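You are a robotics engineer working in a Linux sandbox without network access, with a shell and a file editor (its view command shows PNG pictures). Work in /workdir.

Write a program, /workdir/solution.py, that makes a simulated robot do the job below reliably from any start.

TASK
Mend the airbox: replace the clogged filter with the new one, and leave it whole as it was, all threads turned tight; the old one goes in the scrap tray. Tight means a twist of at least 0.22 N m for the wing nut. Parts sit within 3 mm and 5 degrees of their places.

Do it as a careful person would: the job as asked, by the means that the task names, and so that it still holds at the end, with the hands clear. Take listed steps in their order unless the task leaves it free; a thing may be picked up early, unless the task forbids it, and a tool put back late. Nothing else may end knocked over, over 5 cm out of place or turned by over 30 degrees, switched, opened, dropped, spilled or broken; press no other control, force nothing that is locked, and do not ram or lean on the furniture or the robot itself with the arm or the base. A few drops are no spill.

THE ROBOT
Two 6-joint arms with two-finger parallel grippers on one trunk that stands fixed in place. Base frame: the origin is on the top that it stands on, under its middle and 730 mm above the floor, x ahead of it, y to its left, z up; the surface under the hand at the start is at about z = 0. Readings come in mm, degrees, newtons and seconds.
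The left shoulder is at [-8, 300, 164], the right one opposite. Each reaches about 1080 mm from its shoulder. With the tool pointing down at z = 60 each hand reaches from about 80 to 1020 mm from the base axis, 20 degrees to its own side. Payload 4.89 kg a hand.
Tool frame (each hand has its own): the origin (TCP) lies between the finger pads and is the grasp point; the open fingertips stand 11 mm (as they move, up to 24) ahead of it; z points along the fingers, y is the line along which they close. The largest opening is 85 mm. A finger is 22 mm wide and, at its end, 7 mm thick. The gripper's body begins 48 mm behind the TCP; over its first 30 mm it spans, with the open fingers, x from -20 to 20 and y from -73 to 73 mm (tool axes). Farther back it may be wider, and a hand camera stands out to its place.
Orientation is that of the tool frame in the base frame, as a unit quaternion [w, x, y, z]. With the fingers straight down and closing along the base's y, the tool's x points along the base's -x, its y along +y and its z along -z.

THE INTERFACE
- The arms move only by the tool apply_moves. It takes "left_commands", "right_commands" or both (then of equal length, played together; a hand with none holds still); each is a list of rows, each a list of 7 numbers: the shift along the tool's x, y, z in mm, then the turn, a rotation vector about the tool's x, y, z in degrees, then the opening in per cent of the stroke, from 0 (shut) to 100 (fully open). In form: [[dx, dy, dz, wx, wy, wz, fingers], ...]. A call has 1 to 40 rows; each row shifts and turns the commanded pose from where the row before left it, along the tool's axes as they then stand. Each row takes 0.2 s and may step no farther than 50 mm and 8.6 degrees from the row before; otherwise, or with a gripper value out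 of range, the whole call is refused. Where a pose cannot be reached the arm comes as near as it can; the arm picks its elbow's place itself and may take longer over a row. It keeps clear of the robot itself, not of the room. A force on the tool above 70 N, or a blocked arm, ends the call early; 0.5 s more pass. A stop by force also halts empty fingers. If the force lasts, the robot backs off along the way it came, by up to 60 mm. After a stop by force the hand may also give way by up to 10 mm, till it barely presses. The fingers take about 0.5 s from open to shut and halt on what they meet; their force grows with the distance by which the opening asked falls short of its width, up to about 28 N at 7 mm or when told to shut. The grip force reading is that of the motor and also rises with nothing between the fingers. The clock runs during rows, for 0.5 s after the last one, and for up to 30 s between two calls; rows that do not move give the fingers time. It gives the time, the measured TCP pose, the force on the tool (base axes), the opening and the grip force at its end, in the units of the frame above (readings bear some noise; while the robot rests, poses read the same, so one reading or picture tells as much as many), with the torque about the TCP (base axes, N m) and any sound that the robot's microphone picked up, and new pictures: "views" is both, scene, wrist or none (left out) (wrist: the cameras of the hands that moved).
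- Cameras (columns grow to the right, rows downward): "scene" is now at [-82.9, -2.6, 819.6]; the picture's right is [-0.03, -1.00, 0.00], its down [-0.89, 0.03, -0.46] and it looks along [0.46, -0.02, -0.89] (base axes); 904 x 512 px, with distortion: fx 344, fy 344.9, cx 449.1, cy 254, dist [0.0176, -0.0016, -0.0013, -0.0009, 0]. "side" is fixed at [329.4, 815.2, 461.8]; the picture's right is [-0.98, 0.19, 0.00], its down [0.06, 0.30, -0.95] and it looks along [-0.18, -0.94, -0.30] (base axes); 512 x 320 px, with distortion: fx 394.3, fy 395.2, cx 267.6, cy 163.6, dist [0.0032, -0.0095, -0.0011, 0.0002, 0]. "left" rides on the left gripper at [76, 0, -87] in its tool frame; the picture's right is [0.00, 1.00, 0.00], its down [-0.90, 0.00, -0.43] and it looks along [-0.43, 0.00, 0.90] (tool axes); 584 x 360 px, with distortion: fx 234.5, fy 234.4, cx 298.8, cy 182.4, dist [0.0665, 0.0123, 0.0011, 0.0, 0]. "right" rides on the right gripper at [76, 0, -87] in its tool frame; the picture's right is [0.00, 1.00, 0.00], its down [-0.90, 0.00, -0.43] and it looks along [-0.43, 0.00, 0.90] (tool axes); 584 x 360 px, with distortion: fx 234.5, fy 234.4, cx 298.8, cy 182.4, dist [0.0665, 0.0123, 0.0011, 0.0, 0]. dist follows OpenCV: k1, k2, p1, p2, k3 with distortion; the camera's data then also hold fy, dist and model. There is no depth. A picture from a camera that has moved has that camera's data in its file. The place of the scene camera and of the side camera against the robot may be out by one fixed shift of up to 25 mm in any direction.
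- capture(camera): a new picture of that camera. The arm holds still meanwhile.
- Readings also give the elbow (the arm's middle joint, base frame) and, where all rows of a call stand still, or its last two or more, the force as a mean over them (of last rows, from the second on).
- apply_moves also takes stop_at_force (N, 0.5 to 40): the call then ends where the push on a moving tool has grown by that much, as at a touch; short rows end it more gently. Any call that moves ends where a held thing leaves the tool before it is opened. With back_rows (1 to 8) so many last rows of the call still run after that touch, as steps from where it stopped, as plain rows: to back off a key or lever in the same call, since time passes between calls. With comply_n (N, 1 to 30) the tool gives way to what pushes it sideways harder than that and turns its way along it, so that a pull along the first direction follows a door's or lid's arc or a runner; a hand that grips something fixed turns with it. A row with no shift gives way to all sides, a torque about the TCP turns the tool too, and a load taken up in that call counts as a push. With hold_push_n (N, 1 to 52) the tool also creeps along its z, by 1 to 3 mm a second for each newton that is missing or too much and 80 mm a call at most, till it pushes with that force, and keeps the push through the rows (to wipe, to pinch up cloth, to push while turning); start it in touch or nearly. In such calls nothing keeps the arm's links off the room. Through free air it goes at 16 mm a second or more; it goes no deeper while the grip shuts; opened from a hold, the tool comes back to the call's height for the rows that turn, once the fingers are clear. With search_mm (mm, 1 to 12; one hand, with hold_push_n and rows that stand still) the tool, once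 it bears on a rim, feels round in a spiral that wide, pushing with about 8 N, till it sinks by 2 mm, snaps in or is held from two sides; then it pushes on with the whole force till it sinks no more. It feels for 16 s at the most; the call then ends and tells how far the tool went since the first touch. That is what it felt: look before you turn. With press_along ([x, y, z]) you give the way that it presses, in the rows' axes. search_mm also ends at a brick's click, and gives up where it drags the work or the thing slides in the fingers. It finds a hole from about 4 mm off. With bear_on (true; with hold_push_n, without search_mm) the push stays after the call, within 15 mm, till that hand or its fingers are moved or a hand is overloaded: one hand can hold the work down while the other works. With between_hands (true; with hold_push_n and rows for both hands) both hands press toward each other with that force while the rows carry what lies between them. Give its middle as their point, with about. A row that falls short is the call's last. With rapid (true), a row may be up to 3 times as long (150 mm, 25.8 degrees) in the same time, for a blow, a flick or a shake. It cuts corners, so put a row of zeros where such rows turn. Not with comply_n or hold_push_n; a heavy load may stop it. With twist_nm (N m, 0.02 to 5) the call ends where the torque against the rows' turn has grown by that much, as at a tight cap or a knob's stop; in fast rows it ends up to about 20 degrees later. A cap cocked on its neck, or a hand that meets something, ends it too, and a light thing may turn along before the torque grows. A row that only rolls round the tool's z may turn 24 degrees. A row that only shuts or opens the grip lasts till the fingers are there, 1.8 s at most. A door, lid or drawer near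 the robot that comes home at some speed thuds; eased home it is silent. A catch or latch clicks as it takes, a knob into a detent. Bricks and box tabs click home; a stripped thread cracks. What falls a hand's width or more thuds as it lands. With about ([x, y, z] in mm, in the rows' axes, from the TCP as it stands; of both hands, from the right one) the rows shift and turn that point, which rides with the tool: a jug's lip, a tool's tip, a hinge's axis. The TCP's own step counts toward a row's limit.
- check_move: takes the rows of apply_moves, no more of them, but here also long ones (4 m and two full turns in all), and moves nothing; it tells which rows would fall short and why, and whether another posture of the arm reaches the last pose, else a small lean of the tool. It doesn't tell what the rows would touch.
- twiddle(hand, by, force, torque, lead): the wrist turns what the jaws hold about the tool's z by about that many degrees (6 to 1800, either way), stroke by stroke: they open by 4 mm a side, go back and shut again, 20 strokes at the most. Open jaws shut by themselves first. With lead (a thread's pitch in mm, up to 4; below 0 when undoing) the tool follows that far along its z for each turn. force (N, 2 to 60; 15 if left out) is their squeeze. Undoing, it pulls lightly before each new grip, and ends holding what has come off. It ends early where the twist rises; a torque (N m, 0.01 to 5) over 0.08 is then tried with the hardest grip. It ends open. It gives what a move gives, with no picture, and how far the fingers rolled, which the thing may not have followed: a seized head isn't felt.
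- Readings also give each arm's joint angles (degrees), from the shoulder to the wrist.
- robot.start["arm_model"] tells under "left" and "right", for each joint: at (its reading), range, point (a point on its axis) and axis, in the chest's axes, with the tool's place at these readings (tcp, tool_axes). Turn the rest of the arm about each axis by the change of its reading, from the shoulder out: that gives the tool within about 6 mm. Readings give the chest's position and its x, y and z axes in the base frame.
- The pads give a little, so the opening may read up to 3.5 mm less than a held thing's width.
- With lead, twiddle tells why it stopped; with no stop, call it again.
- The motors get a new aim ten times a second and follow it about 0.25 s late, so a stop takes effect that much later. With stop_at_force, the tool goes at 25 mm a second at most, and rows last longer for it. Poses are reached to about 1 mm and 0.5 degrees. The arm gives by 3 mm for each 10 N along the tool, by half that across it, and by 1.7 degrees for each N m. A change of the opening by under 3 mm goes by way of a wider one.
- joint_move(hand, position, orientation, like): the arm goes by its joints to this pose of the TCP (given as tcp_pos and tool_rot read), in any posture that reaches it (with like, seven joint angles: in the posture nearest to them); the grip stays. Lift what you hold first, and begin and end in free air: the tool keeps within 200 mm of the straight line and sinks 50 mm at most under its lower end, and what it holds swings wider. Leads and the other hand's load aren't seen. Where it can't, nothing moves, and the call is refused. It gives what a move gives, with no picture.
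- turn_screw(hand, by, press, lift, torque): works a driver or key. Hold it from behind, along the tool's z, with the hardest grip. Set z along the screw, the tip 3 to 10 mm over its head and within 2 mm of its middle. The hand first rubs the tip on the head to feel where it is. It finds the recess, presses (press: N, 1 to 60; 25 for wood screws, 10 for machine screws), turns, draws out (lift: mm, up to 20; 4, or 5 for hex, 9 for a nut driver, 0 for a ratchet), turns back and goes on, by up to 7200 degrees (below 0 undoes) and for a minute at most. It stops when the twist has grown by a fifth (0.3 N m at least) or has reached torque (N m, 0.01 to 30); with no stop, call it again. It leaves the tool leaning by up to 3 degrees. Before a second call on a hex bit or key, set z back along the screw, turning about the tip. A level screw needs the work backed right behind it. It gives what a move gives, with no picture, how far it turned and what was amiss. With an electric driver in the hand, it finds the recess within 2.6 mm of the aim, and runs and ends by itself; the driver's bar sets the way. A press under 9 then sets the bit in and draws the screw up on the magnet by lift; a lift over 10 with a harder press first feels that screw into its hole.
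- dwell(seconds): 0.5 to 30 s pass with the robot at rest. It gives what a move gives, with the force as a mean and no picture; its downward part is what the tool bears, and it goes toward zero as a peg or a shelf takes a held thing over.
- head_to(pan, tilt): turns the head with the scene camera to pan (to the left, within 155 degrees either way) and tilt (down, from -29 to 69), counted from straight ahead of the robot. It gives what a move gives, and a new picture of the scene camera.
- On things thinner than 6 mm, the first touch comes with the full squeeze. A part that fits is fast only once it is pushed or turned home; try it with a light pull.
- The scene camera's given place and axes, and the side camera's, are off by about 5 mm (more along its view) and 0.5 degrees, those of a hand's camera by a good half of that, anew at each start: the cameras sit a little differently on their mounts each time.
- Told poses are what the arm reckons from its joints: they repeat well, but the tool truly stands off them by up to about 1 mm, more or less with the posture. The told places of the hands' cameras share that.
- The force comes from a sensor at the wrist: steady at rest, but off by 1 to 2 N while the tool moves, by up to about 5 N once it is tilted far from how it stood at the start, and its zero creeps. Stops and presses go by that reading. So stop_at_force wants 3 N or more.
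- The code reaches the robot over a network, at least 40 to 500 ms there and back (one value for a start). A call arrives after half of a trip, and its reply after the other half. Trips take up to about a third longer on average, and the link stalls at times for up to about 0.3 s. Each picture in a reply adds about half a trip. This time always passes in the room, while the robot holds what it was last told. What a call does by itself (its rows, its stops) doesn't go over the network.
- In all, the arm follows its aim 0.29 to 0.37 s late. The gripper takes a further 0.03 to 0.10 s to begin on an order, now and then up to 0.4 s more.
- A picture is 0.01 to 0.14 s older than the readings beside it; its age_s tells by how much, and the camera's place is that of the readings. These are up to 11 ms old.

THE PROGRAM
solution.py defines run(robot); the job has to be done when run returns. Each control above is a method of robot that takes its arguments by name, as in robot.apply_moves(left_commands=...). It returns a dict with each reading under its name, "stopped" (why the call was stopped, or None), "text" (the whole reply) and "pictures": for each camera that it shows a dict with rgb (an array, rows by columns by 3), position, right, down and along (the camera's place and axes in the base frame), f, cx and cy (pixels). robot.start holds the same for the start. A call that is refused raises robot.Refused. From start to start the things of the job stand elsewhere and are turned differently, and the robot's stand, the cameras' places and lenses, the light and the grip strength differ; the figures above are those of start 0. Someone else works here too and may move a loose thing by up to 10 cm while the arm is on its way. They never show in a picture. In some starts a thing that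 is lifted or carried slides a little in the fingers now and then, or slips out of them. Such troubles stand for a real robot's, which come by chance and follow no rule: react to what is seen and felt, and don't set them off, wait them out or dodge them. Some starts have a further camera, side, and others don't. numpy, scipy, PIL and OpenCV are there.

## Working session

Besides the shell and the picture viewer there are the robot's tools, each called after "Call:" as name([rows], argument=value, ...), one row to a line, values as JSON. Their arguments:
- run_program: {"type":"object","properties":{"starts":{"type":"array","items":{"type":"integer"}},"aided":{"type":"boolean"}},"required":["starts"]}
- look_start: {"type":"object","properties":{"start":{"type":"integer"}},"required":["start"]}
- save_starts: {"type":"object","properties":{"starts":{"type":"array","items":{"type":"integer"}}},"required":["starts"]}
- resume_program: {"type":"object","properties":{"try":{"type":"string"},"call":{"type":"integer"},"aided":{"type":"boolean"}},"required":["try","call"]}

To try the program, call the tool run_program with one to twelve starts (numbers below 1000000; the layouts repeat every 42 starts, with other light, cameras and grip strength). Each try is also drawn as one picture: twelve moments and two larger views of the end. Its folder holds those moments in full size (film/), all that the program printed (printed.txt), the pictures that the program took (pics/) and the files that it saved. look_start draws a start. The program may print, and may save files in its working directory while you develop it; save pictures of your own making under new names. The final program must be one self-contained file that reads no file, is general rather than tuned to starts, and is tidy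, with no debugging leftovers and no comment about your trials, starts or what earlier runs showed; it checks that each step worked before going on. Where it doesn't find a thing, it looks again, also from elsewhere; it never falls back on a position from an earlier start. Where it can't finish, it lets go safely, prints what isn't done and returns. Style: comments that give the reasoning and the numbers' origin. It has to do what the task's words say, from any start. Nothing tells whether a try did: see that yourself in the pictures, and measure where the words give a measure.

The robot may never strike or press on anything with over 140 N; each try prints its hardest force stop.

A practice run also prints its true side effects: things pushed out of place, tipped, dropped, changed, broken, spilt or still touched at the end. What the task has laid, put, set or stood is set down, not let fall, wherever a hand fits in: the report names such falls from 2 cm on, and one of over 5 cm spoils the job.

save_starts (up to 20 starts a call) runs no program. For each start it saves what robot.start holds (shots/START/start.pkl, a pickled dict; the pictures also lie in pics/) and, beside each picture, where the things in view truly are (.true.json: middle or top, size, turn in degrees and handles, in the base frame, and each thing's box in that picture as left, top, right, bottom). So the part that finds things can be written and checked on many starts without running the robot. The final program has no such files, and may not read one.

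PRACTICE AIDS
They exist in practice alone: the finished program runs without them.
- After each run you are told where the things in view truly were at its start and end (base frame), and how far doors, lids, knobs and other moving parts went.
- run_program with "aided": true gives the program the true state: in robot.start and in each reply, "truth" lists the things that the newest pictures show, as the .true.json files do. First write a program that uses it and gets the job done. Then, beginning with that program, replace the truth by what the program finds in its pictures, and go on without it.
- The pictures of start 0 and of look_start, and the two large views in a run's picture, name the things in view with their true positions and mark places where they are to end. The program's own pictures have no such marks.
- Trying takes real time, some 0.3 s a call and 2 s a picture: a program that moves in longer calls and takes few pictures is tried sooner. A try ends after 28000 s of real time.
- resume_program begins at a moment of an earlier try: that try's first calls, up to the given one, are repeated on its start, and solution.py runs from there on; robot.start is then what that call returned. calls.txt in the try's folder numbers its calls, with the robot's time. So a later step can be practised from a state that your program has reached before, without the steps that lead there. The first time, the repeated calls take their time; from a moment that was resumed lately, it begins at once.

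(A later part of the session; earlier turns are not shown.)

View /workdir/v/a.png

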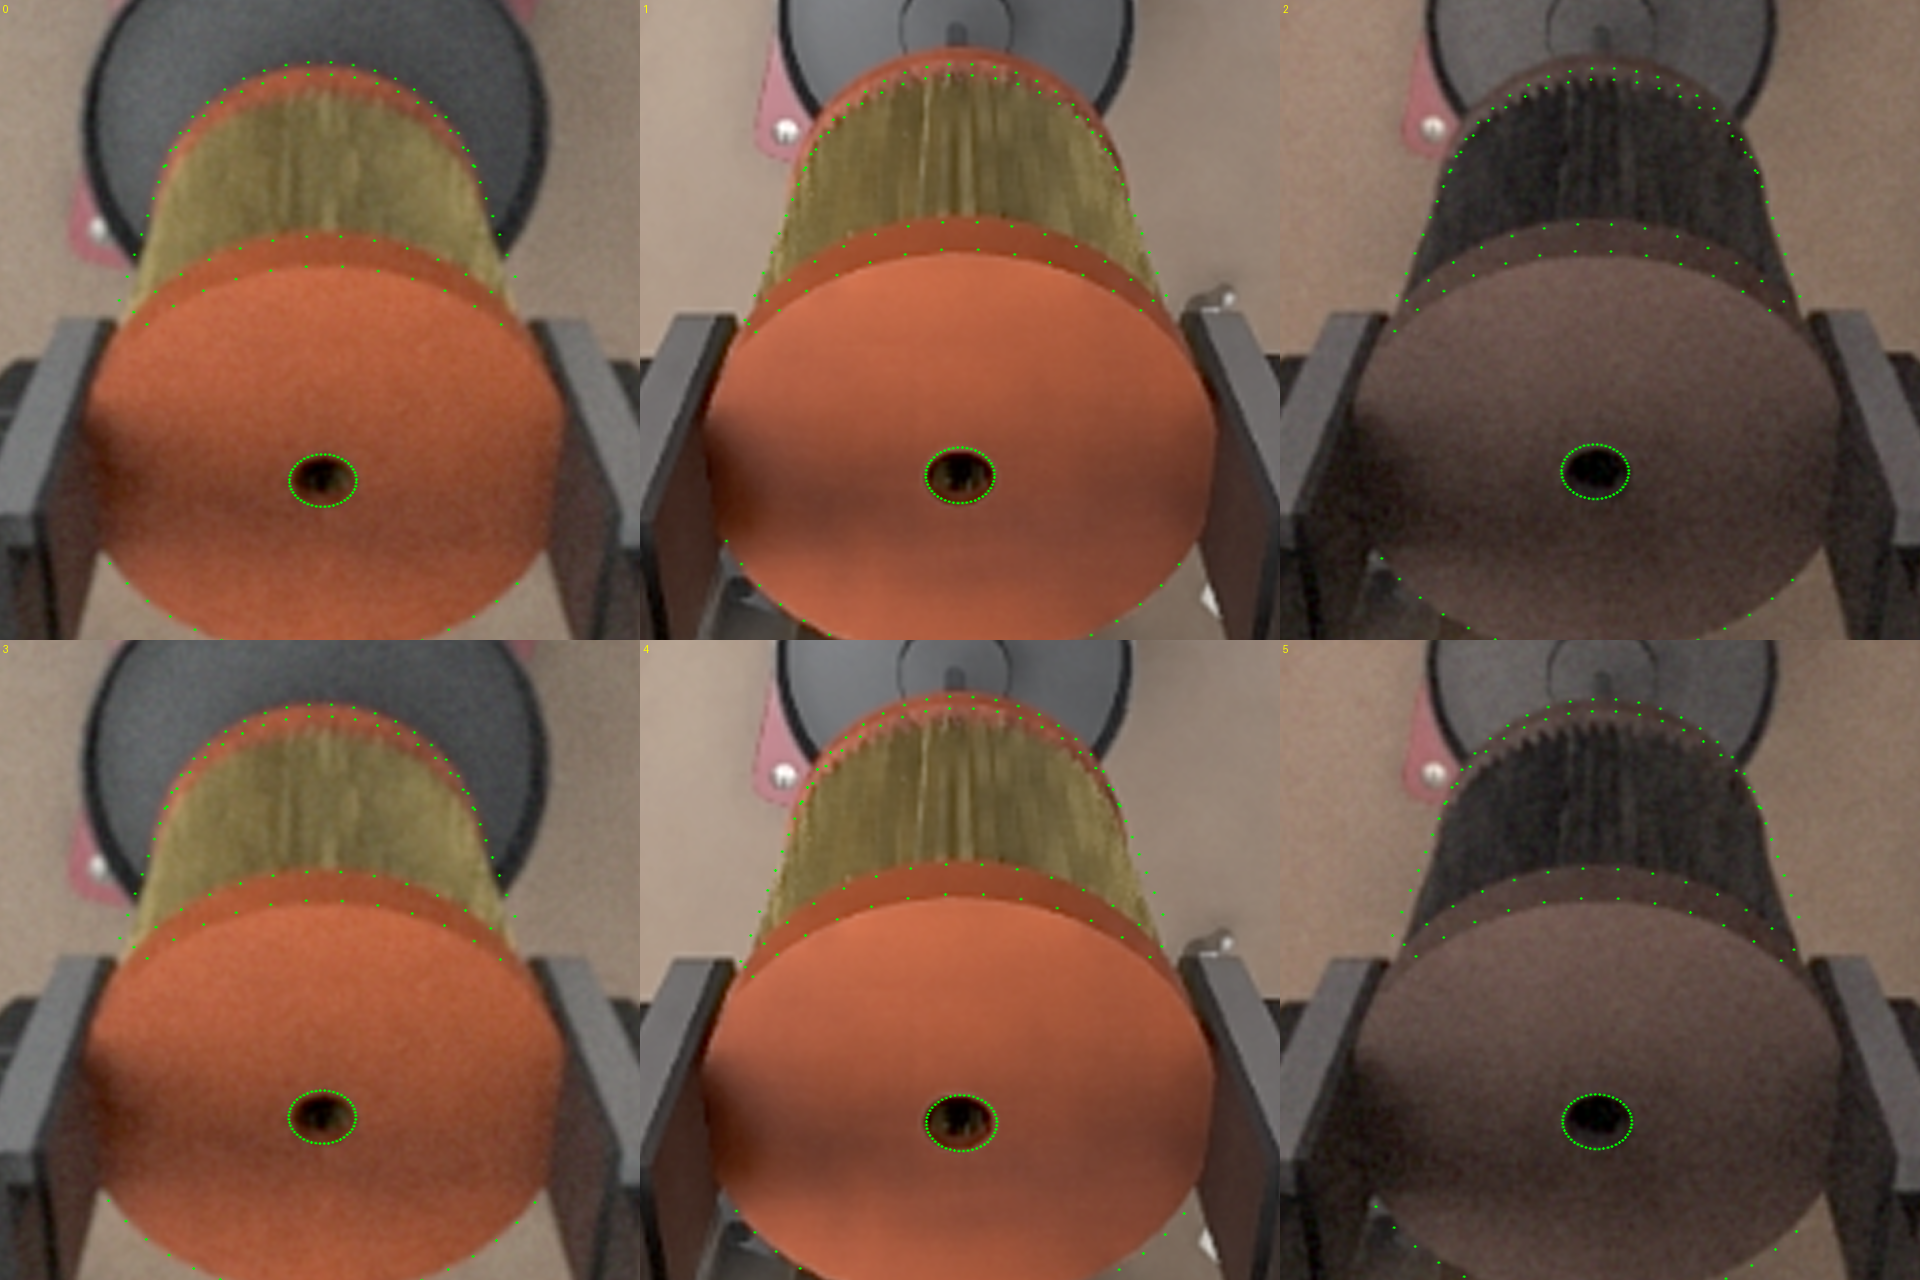

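```bash
cd /workdir && ls src && cat src/a_head.py src/b_geom.py
```

```text
a_head.py
b_geom.py
c_arm.py
d0_shapes.py
d_parts.py
e_eyes.py
f_job.py
"""Change the airbox filter.

The arm on the scrap tray's side does the work; the other one folds out of its way.
Order: wing nut off, cover off, clogged filter into the tray, new filter on, cover on,
wing nut on and tight. Lengths are in mm, angles in degrees, forces in N, all in the
base frame, whose z = 0 is the table top.
"""
import math
from collections import namedtuple
from itertools import product

import cv2
import numpy as np
from scipy import ndimage
from scipy.optimize import least_squares
from scipy.spatial.transform import Rotation

UP = np.array([0.0, 0.0, 1.0])

# The parts' measured sizes.
SEAT_Z = 78.0                      # floor of the dish on which filter and cover stand
STUD_TOP = 169.0                   # the M6 stud through them, pitch 1 mm
COVER_R, COVER_H = 44.0, 86.0
BOSS_R, BOSS_H = 19.0, 14.0        # the knob on the cover: the cover itself is too wide to grip
FILTER_R, FILTER_H = 28.0, 66.0
HOLE_R = 3.8                       # of the holes in cover and filter
NUT_R, NUT_H, HUB_H = 19.0, 19.0, 10.5
TRAY_SIZE, TRAY_FLOOR = (160.0, 130.0, 30.0), 4.0
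LEAFLET_SIZE, LEAFLET_RUN = (420.0, 193.0, 265.0), 152.0     # its page slopes back by the run
COVER_TOP = SEAT_Z + COVER_H


class Trouble(Exception):
    """A step failed."""


class Slipped(Trouble):
    """The held part left the fingers."""


# ---------------------------------------------------------------------------- geometry

Pose = namedtuple("Pose", "p R")   # a place, and axes as the columns of R


def unit(v):
    return v / np.linalg.norm(v)


def wrap(angle, period=360.0):
    return (angle + period / 2) % period - period / 2


def level(heading):
    """The horizontal unit vector with this heading."""
    return np.array([math.cos(math.radians(heading)), math.sin(math.radians(heading)), 0.0])


def heading_of(v):
    return math.degrees(math.atan2(v[1], v[0]))


def turn(axis, angle):
    return Rotation.from_rotvec(np.asarray(axis, float) * angle, degrees=True).as_matrix()


def angle_between(R, S):
    return math.degrees(math.acos(np.clip((np.sum(R * S) - 1) / 2, -1, 1)))


def eased(count):
    """Steps from 0 (left out) to 1, half as long at the ends and half again as long midway."""
    t = np.arange(1, count + 1) / max(count, 1)
    return t - 0.5 * np.sin(2 * np.pi * t) / (2 * np.pi)


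def at_height(xy, z):
    return np.array([xy[0], xy[1], z], float)


def apart(a, b):
    """Distance as seen from above."""
    return math.hypot(a[0] - b[0], a[1] - b[1])


def pointing_down(yaw, lean=0.0):
    """Tool axes with the camera's side facing `yaw` and the wrist leant that way by `lean`."""
    x = level(yaw)
    R = np.column_stack([x, np.cross(-UP, x), -UP])
    return turn(R[:, 1], -lean) @ R


def compose(a, b):
    return Pose(a.p + a.R @ b.p, a.R @ b.R)


def inverse(pose):
    return Pose(-pose.p @ pose.R, pose.R.T)


def upright(xy, z=0.0, yaw=0.0):
    return Pose(at_height(xy, z), turn(UP, yaw))


def tilt_of(pose):
    """The angle between its z axis and the vertical."""
    return math.degrees(math.acos(np.clip(pose.R[2, 2], -1, 1)))


def raised(pose, dz):
    return Pose(pose.p + dz * UP, pose.R)


def backed_off(pose, distance):
    return Pose(pose.p - distance * pose.R[:, 2], pose.R)


# Obstacles are functions that give the distance of each of some points.

def beyond(excess):
    """Distance from a solid, given how far each point lies outside each pair of its faces."""
    return np.linalg.norm(np.maximum(excess, 0), axis=0) + np.minimum(np.max(excess, axis=0), 0)


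def drum(foot, radius, height):
    def distance(P):
        x, y, z = ((P - foot.p) @ foot.R).T
        return beyond([np.hypot(x, y) - radius, np.abs(z - height / 2) - height / 2])
    return distance


def box(foot, size):
    half = np.array(size) / 2
    return lambda P: beyond((np.abs((P - foot.p) @ foot.R - half * UP) - half).T)


def lectern(foot):
    """The leaflet: a box cut off along its sloping page, which faces its -y."""
    whole, normal = box(foot, LEAFLET_SIZE), unit(np.array([0, -LEAFLET_SIZE[2], LEAFLET_RUN]))
    return lambda P: np.maximum(whole(P), ((P - foot.p) @ foot.R + [0, LEAFLET_SIZE[1] / 2, 0]) @ normal)


def balls(chain):
    return lambda P: (np.linalg.norm(P[:, None] - chain[:, :3], axis=2) - chain[:, 3]).min(axis=1)


def rod(a, b, radius):
    """A capsule as a chain of balls (rows of x, y, z, radius)."""
    count = 2 + int(np.linalg.norm(np.subtract(b, a)) / (0.7 * radius))
    return np.column_stack([np.linspace(a, b, count), np.full(count, radius)])


# The robot's links, from robot.start["arm_model"]; both arms are alike but mirrored.
MIRROR = {"left": -1.0, "right": 1.0}
SHOULDER = {side: np.array([60.0, -420.0 * m, 164.0]) for side, m in MIRROR.items()}
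UPPER_ARM, FOREARM, WRIST_LINK, WRIST_TO_TCP = 425.0, 392.0, 100.0, 242.0
UPPER_ARM_OFFSET, FOREARM_OFFSET, TOOL_OFFSET = 138.0, 7.0, 134.0   # inward of the base axis
ROLL_LIMIT = 171.0                 # the last joint's 175, less a margin
# The head's mast: foot, bracket, pole and head, a little larger than they look.
MAST = np.vstack([rod([0, 0, 0], [0, 0, 50], 55), rod([-70, 0, 105], [45, 0, 105], 32),
                  rod([0, 0, 100], [-160, 0, 720], 28), [[-140, 0, 810, 110]]])

Posture = namedtuple("Posture", "heading inward elbow knuckle wrist roll")


def fingertip(width):
    """How far the tips lead the TCP: 57 mm links swing them from 11 (open) to 24 mm (shut)."""
    return 24.0 - 57.15 + math.sqrt(57.15 ** 2 - (width / 2 - 6.0) ** 2)


def wrist_frame(side, p, axis):
    """The arm's heading, its inward normal and the wrist link's direction for a tool axis."""
    m = MIRROR[side]
    reach = p - WRIST_TO_TCP * axis - SHOULDER[side]
    swing = math.asin(TOOL_OFFSET / max(math.hypot(reach[0], reach[1]), TOOL_OFFSET))
    heading = heading_of(reach) - m * math.degrees(swing)
    inward = level(heading + 90.0 * m)
    return heading, inward, m * np.cross(axis, inward)


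def posture(side, pose):
    """Where the joints are for a tool pose (elbow up, as the arms start); None if out of reach."""
    axis, shoulder = pose.R[:, 2], SHOULDER[side]
    wrist = pose.p - WRIST_TO_TCP * axis
    heading, inward, link = wrist_frame(side, pose.p, axis)
    if apart(wrist, shoulder) < TOOL_OFFSET + 20 or np.linalg.norm(link) < 0.4:
        return None                # next to the base axis' or the wrist's singularity
    link = unit(link)
    knuckle = wrist - WRIST_LINK * link
    out, up = (knuckle - shoulder) @ level(heading), knuckle[2] - shoulder[2]
    span = math.hypot(out, up)
    if not 135.0 < span < 808.0:   # the elbow stays 3 degrees off folded and 17 off straight
        return None
    lift = math.atan2(out, up) - math.acos((UPPER_ARM ** 2 + span ** 2 - FOREARM ** 2) / (2 * UPPER_ARM * span))
    elbow = shoulder + UPPER_ARM * (math.sin(lift) * level(heading) + math.cos(lift) * UP)
    x = pose.R[:, 0]
    roll = math.degrees(math.atan2(np.cross(link, x) @ axis, -link @ x))
    return Posture(heading, inward, elbow, knuckle, wrist, roll)


def rolled_to(side, p, axis, roll):
    """The pose with this tool axis in which the last joint stands at `roll`."""
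    x = turn(-axis, roll) @ -unit(wrist_frame(side, p, axis)[2])
    return Pose(p, np.column_stack([x, np.cross(axis, x), axis]))


def base_balls(side, joints):
    """The arm from its foot to the elbow; the radii are those of its housings."""
    shoulder, n = SHOULDER[side], joints.inward
    return np.vstack([rod(at_height(shoulder, 0), shoulder + 10 * UP, 64), [[*shoulder[:2], 0, 78]],
                      rod(shoulder, shoulder + 150 * n, 64),
                      rod(shoulder + UPPER_ARM_OFFSET * n, joints.elbow + UPPER_ARM_OFFSET * n, 54),
                      rod(joints.elbow + 150 * n, joints.elbow, 64)])


def forearm_balls(joints):
    """The forearm, and the wrist's joints."""
    n = joints.inward
    end = joints.knuckle + (FOREARM_OFFSET - TOOL_OFFSET) * n
    return (rod(joints.elbow + FOREARM_OFFSET * n, end, 45),
            np.vstack([rod(end - 15 * n, joints.knuckle, 45), rod(joints.knuckle, joints.wrist, 45)]))


def hand_balls(width):
    """Wrist, gripper, camera and fingers in the tool frame, at this opening."""
    parts = [rod([0, 0, -WRIST_TO_TCP - 15], [0, 0, -105], 41), rod([50, 0, -115], [84, 0, -100], 29),
             [[0, 0, -72, 24]]]
    tip = fingertip(width)
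    for s in (1, -1):
        y = s * (width / 2 + 4)
        parts += [rod([6, y, tip - 6], [6, y, tip - 35], 6), rod([-6, y, tip - 6], [-6, y, tip - 35], 6),
                  rod([0, y + 8 * s, tip - 42], [0, s * (45 + 0.1 * width), -65], 17)]
    return np.vstack(parts)


def carried(pose, chain):
    """Balls given in the tool frame, in the base frame."""
    return np.column_stack([pose.p + chain[:, :3] @ pose.R.T, chain[:, 3]])


def gap(chain, obstacles):
    return min((obstacle(chain[:, :3]) - chain[:, 3]).min() for obstacle in obstacles)
```

```bash
cd /workdir && cat src/c_arm.py
```

```text
# ---------------------------------------------------------------------------- moving an arm

STROKE = 85.0                      # the full opening
CEILING = 450.0                    # at this height the held cover passes over everything on the table
ROOM = 18.0                        # clearance wanted on the way: things are known to about 5 mm
GUARD = 35.0                       # the robot's own guard keeps its links this far apart
ASIDE = [np.zeros(3)] + [size * level(heading) for size in (60, 130) for heading in range(0, 360, 45)]


class Arm:
    """One arm. The robot adds each row to its commanded pose, so that pose is kept as `aim`."""

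    def __init__(self, robot, side):
        self.robot, self.side = robot, side
        self.reply = robot.start
        self.aim = self.pose
        self.opening = min(self.width, STROKE)
        self.load = np.zeros((0, 4))        # what it holds, as balls in the tool frame

    def read(self, name):
        return self.reply[f"{self.side}_{name}"]

    @property
    def pose(self):
        w, x, y, z = self.read("tool_rot")
        return Pose(np.array(self.read("tcp_pos"), float), Rotation.from_quat([x, y, z, w]).as_matrix())

    @property
    def width(self):
        return self.read("grip_width")

    @property
    def force(self):
        return np.array(self.reply.get(f"{self.side}_mean force") or self.read("wrist_force"), float)

    @property
    def twist(self):
        return self.read("moment")[2]

    @property
    def roll(self):
        return -MIRROR[self.side] * self.read("joint angles")[6]

    def commands(self, path):
        percent = min(100.0, 100.0 * self.opening / STROKE)
        rows = [[*(a.R.T @ (b.p - a.p)), *Rotation.from_matrix(a.R.T @ b.R).as_rotvec(degrees=True), percent]
                for a, b in zip([self.aim, *path], path)]
        return {f"{self.side}_commands": np.round(rows, 4).tolist()}

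    def accepts(self, path):
        """Whether the robot's own guard would let the arm through these poses."""
        sample = path[::-math.ceil(len(path) / 40)][::-1]
        return "fall short" not in self.robot.check_move(**self.commands(sample))["text"]

    def follow(self, path, rest=0, **options):
        """Go through the poses, one a row, and rest for some rows. True if nothing stopped it."""
        path = list(path)
        path += [path[-1] if path else self.aim] * rest
        for first in range(0, len(path), 40):
            start, part = self.aim, path[first:first + 40]
            self.reply = self.robot.apply_moves(**self.commands(part), **options)
            self.aim = part[-1]
            stop = self.reply["stopped"] or ("out of reach" if "out of reach" in self.reply["text"] else "")
            if "row's line" in stop:        # the aim was cut back along the straight way
                way = unit(self.aim.p - start.p + 1e-9)
                self.aim = Pose(start.p + way * ((self.pose.p - start.p) @ way), self.aim.R)
            elif stop or "hold_push_n" in options:
                self.aim = self.pose
            if "left the tool" in stop:
                raise Slipped("it slipped out of the fingers")
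            if stop:
                return False
        return True

    def go(self, path, rest=0):
        if not self.follow(path, rest):
            raise Trouble(f"the {self.side} arm did not get to {np.round(path[-1].p)}")

    def line(self, goal, step, spin_step=8.0):
        """Poses on the straight way from the aim to `goal`."""
        start = self.aim
        spin = Rotation.from_matrix(goal.R @ start.R.T).as_rotvec(degrees=True)
        count = math.ceil(max(np.linalg.norm(goal.p - start.p) / step, np.linalg.norm(spin) / spin_step, 1e-6))
        return [Pose(start.p + (goal.p - start.p) * t, turn(spin, t) @ start.R)
                for t in np.arange(1, count + 1) / count]

    def shift(self, goal, step=15.0, rest=0):
        self.go(self.line(goal, step), rest)

    def feel(self, goal, step, force=3.0):
        """Go straight toward `goal` till something is touched. True if it was.

        The stop comes 0.3 s late and the arm gives 3 mm for 10 N, so each mm of `step`
        adds some 5 N to the touch.
        """
        touched = not self.follow(self.line(goal, step), stop_at_force=force)
        if touched and not self.reply["stopped"]:
            raise Trouble(f"the {self.side} arm cannot reach {np.round(goal.p)}")
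        return touched

    def settle(self, goal, within=0.45):
        """Shift to `goal` in free air, and see to it that the tool really gets there."""
        self.shift(goal)
        for _ in range(4):
            if (apart(self.pose.p, goal.p) < within and abs(self.pose.p[2] - goal.p[2]) < 1.0
                    and angle_between(self.pose.R, goal.R) < 0.6):
                return
            # The joints stick within 0.7 mm of their aim: step off and come back.
            self.follow([backed_off(goal, 1.5), goal])

    def set_fingers(self, opening):
        self.opening = opening
        self.follow([], rest=4)             # they take 0.5 s and may start 0.5 s late

    def spin(self, angle, rise=0.0, step=22.5, rest=0, **options):
        """Roll about the vertical, anticlockwise from above, and rise meanwhile."""
        if rise:
            step = min(step, 8.5)           # only a pure roll may take 24 degrees a row
        start, count = self.aim, math.ceil(abs(angle) / step)
        return self.follow([Pose(start.p + rise * t * UP, turn(UP, angle * t) @ start.R)
                            for t in np.arange(1, count + 1) / count], rest, **options)

    def as_obstacle(self, pose=None):
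        pose = pose or self.aim
        joints = posture(self.side, pose)
        chain = np.vstack([base_balls(self.side, joints), *forearm_balls(joints),
                           carried(pose, hand_balls(self.width))])
        return balls(chain + [0, 0, 0, GUARD - ROOM])

    def clearance(self, pose, obstacles, width=None, load=None):
        """The least gap between the arm at `pose` and the obstacles, the table or itself."""
        joints = posture(self.side, pose)
        if joints is None or abs(joints.roll) > ROLL_LIMIT + 2:
            return -1000.0
        width = max(self.opening, self.width) if width is None else width
        hand = carried(pose, np.vstack([hand_balls(width), self.load if load is None else load]))
        base, (forearm, wrist) = base_balls(self.side, joints), forearm_balls(joints)
        bulky = np.vstack([wrist, hand[hand[:, 3] > 20]])     # only fingers and load may near the table
        own = gap(np.vstack([wrist, hand]), [balls(base)]) - (GUARD - ROOM)
        return min(gap(np.vstack([base, forearm, wrist, hand]), obstacles), own,
                   (bulky[:, 2] - bulky[:, 3]).min() + ROOM)

    def route(self, goal, obstacles, then=()):
        """Up, across and down, as low and as direct as the obstacles allow; None if no way is free.

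        The robot is asked whether it would go that way, and on through the poses in `then`.
        """
        start = self.aim
        # A tight start or goal may be as tight on the way, but nothing more.
        room = min(ROOM, self.clearance(start, obstacles) - 2, self.clearance(goal, obstacles) - 2)
        if room < -2 * ROOM:
            return None

        def is_clear(path):
            return all(self.clearance(pose, obstacles) >= room for pose in path)

        def climb(end, height):
            """From one end to the crossing height, after a step aside if something hangs over it."""
            for aside in ASIDE:
                foot, top = Pose(end.p + aside, end.R), Pose(at_height(end.p + aside, max(end.p[2], height)), end.R)
                path = [end] + self.sweep(end, foot) + self.sweep(foot, top)
                if is_clear(path):
                    return path
            return None
        heights = np.arange(min(max(start.p[2], goal.p[2]), CEILING), CEILING + 1, 30.0)
        climbs, refusals = {}, 0
        for height, via in sorted(product(heights, ASIDE), key=lambda way: way[0] + np.linalg.norm(way[1])):
            if height not in climbs:
                climbs[height] = climb(start, height), climb(goal, height)
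            up, down = climbs[height]
            across = self.sweep(up[-1], down[-1], via) if up and down else None
            if across is not None and is_clear(across):
                path = up[1:] + across + down[-2::-1] or [goal]
                if self.accepts(path + list(then)):
                    return path
                refusals += 1
                if refusals == 4:
                    break
        return None

    def sweep(self, first, last, bulge=ASIDE[0]):
        """Poses on the way from one pose to another, which may bulge sideways; eased at both ends.

        The last joint's angle is what is blended, so that it never meets its limit.
        """
        length = np.linalg.norm(last.p - first.p) + np.linalg.norm(bulge)
        if np.allclose(first.R, last.R, atol=1e-6):
            return [Pose(first.p + t * (last.p - first.p) + 4 * t * (1 - t) * bulge, first.R)
                    for t in eased(math.ceil(length / 28.0 - 1e-3))]
        rolls = posture(self.side, first).roll, posture(self.side, last).roll
        count = math.ceil(length / 28.0 + 1e-3)
        while True:
            path = [rolled_to(self.side, first.p + t * (last.p - first.p) + 4 * t * (1 - t) * bulge,
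                              unit(first.R[:, 2] + t * (last.R[:, 2] - first.R[:, 2])),
                              rolls[0] + t * (rolls[1] - rolls[0])) for t in eased(count)]
            worst = max(angle_between(a.R, b.R) for a, b in zip([first, *path], path))
            if worst < 8.4:
                return path
            if count > 80:
                return None
            count = math.ceil(count * worst / 8.3)

    def travel(self, goal, obstacles):
        path = self.route(goal, obstacles)
        if path is None:
            raise Trouble(f"the {self.side} arm has no free way to {np.round(goal.p)}")
        self.go(path)

    def folded(self, heading):
        """Bolt upright, camera inward: nothing then stands out much farther than the shoulder does."""
        p = SHOULDER[self.side] + 100 * level(heading) + TOOL_OFFSET * level(heading + 90 * MIRROR[self.side])
        return rolled_to(self.side, at_height(p, 725.0), -UP, 0.0)
```

```bash
cd /workdir && cat src/d0_shapes.py src/d_parts.py
```

```text
# ---------------------------------------------------------------------------- what the things look like

def loft(loops, colours, step):
    """Skin closed loops of points, from the underside's middle outward and upward.

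    Gives faces (middle, normal times area, colour) and edges (middle, span, and for each
    of the two faces that meet there its number).
    """
    rings, bands = [loops[0]], []
    for first, last, colour in zip(loops, loops[1:], colours):
        count = math.ceil(np.linalg.norm(last - first, axis=1).max() / step)
        rings += list(np.linspace(first, last, count + 1)[1:])
        bands += [colour] * count
    a = np.array(rings)
    b = np.roll(a, -1, axis=1)
    number = np.arange(a[1:, :, 0].size).reshape(a[1:, :, 0].shape)
    faces = ((a[:-1] + a[1:] + b[:-1] + b[1:]) / 4, np.cross(b[1:] - a[:-1], a[1:] - b[:-1]) / 2)
    round_it = ((a + b)[1:-1] / 2, (b - a)[1:-1], np.stack([number[:-1], number[1:]], -1))
    along_it = ((b[:-1] + b[1:]) / 2, b[1:] - b[:-1], np.stack([number, np.roll(number, -1, axis=1)], -1))
    return (*(x.reshape(-1, 3) for x in faces), np.repeat(bands, a.shape[1]),
            *(np.vstack([x.reshape(-1, x.shape[-1]) for x in pair]) for pair in zip(round_it, along_it)))


def lathe(profile, step, sides=48):
    """Loft (radius, z, colour up to the next) round the z axis."""
    circle = np.array([level(360 * k / sides) for k in range(sides)])
    return loft([r * circle + z * UP for r, z, _ in profile], [colour for *_, colour in profile], step)


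def slab(outline, across, colour, step):
    """A flat piece with this outline, anticlockwise round `across`, which is its thickness."""
    corners = np.array(outline, float)
    rim = np.vstack([np.linspace(a, b, math.ceil(np.linalg.norm(b - a) / step), endpoint=False)
                     for a, b in zip(corners, np.roll(corners, -1, axis=0))])
    core, half = np.broadcast_to(rim.mean(axis=0), rim.shape), np.array(across) / 2
    return loft([core - half, rim - half, rim + half, core + half], [colour] * 3, step)


class Shape:
    """A surface to compare with pictures. The first piece's colour is the one it is known by."""

    def __init__(self, *pieces):
        offsets = np.cumsum([0] + [len(piece[0]) for piece in pieces])
        middles, areas, colours, self.edges, self.spans = (np.concatenate([piece[k] for piece in pieces])
                                                           for k in range(5))
        pairs = np.vstack([piece[5] + offset for piece, offset in zip(pieces, offsets)])
        size = np.linalg.norm(areas, axis=1)
        normals = areas / size[:, None]
        # Spots spread evenly by area; the golden ratio spreads any first few of them evenly too.
        spots = np.searchsorted(np.cumsum(size), np.arange(0.5, 400) * 0.618034 % 1 * size.sum())
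        self.spots, self.normals, self.colours = middles[spots], normals[spots], colours[spots]
        self.flanks, self.edge_colours = normals[pairs], colours[pairs[:, 0]]
        self.crease = ((self.flanks[:, 0] * self.flanks[:, 1]).sum(axis=1) < 0.8) | (np.diff(colours[pairs])[:, 0] != 0)
        self.ridge = (np.diff(middles[pairs], axis=1)[:, 0] * self.flanks[:, 0]).sum(axis=1) < 1e-6
        self.middle = (middles.min(axis=0) + middles.max(axis=0)) / 2
        self.size = np.ptp(middles, axis=0).max()


RED, ORANGE, YELLOW, BROWN, BLACK, BLUE, PAPER, TABLE, METAL = range(9)


def cover_shape():
    shoulder = [(COVER_R - 8 + 8 * math.cos(a), COVER_H - BOSS_H - 12 + 12 * math.sin(a), RED)
                for a in np.linspace(0, math.pi / 2, 6)]
    return Shape(lathe([(0, 0, RED), (COVER_R - 0.3, 0, RED), *shoulder, (BOSS_R, COVER_H - BOSS_H, RED),
                        (BOSS_R, COVER_H - 0.6, RED), (HOLE_R, COVER_H - 0.3, BLACK), (0, COVER_H, BLACK)], 6))


def filter_shape(caps, pleats):
    r, h = FILTER_R, FILTER_H - 0.3
    return Shape(lathe([(0, 0, BLACK), (15, 0, caps), (r - 0.3, 0, caps), (r - 0.3, 6, pleats), (r, h - 6.4, caps),
                        (r, h, caps), (HOLE_R, h, BLACK), (0, h, BLACK)], 6))


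def nut_shape():
    wing = [(6.5, 3), (16.6, 11), (18.7, 15), (18.2, 18), (15, 19), (11, 17), (4.5, 9.5)]
    return Shape(lathe([(0, 0, BLACK), (3.2, 0, METAL), (7, 0, METAL), (6, HUB_H, METAL), (3.2, HUB_H, BLACK),
                        (0, HUB_H, BLACK)], 2.5, 20),
                 *(slab([(s * x, 0, z) for x, z in wing], [0, -3.5 * s, 0], METAL, 2.5) for s in (1, -1)))


def tray_shape():
    (length, width, height), corner = TRAY_SIZE, 12.0

    def loop(inset, z):
        arcs = [np.array([[sx * (length / 2 - corner), sy * (width / 2 - corner), z] + (corner - inset) * level(h + k)
                          for k in (0, 30, 60, 90)])
                for h, sx, sy in ((0, 1, 1), (90, -1, 1), (180, -1, -1), (270, 1, -1))]
        return np.vstack([piece for arc, following in zip(arcs, arcs[1:] + arcs[:1])
                          for piece in (arc, np.linspace(arc[-1], following[0], 12)[1:-1])])
    floor = loop(5, TRAY_FLOOR)
    return Shape(loft([loop(0, 0), loop(0, height), loop(4, height), floor, floor * UP], [BLUE] * 4, 12))


def leaflet_shape():
    x, y, z = np.array(LEAFLET_SIZE) / [2, 2, 1]
    back = LEAFLET_RUN - y
    return Shape(slab([(-x, -y, 0), (x, -y, 0), (x, back, z), (-x, back, z)], [0, -2.6, 1.5], PAPER, 30))


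# ---------------------------------------------------------------------------- the loose parts

PAD = 11.0                         # half a finger's width

# A way to pinch a part: the headings that the hand may have round its axis, the part's
# width there, and how high over its foot the fingertips end.
Pinch = namedtuple("Pinch", "yaws width tip_z")


class Part:
    """Its frame has the origin under its foot, z along its axis and, for the nut, x along the wings."""

    def __init__(self, name, shape, radius, height, seat_z, roof, pinches, rests):
        self.name, self.shape, self.radius, self.height, self.pinches = name, shape, radius, height, pinches
        # It comes to rest at certain tilts about its x axis, each with yaws that look different.
        self.attitudes = [turn(UP, yaw) @ turn(level(0), tilt) for tilt, yaws in rests for yaw in yaws]
        self.seat_z = seat_z       # of its foot, in the whole airbox
        self.roof = roof           # how far up inside it the stud meets its hole
        self.pose = None           # where it stands; None while it is held or not found

    def obstacle(self):
        return drum(self.pose, self.radius, self.height)

    def outline(self):
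        """Balls that fill it, in its own frame."""
        size = min(9.0, self.height / 2)
        return np.array([[*((self.radius - size + 2) * level(h) + z * UP), size]
                         for h in range(0, 360, 45) for z in np.linspace(size, self.height - size, 3)])


def pinch_pose(pinch, yaw, lean):
    """The tool in the part's frame. The more it leans, the more it grips with the pads' low corners."""
    R = pointing_down(yaw, lean)
    corner = PAD * min(1.0, abs(lean) / 45.0)
    anchor = (pinch.tip_z + (PAD - corner) * abs(math.sin(math.radians(lean)))) * UP
    return Pose(anchor - math.copysign(corner, lean) * R[:, 0] - fingertip(pinch.width) * R[:, 2], R)


def new_parts():
    """Nut, cover, clogged filter and new filter."""
    hub, wing_tips = Pinch((0, 180), 12.4, 2.5), Pinch((90, 270), 2 * NUT_R, 6.0)
    boss = Pinch(range(0, 360, 45), 2 * BOSS_R, COVER_H - BOSS_H + 2)     # square to its facets
    cap = Pinch(range(0, 360, 15), 2 * FILTER_R, FILTER_H - 20)
    rolling = [(0, [0]), (90, range(0, 360, 30)), (180, [0])]
    return (Part("wing nut", nut_shape(), NUT_R, NUT_H, COVER_TOP, 0.0, [hub, wing_tips],
                 [(0, range(0, 180, 20)), (112, range(0, 360, 20))]),
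            Part("cover", cover_shape(), COVER_R, COVER_H, SEAT_Z, 78.0, [boss], rolling),
            Part("clogged filter", filter_shape(BROWN, BLACK), FILTER_R, FILTER_H, SEAT_Z, 64.5, [cap], rolling),
            Part("new filter", filter_shape(ORANGE, YELLOW), FILTER_R, FILTER_H, SEAT_Z, 64.5, [cap], rolling))
```

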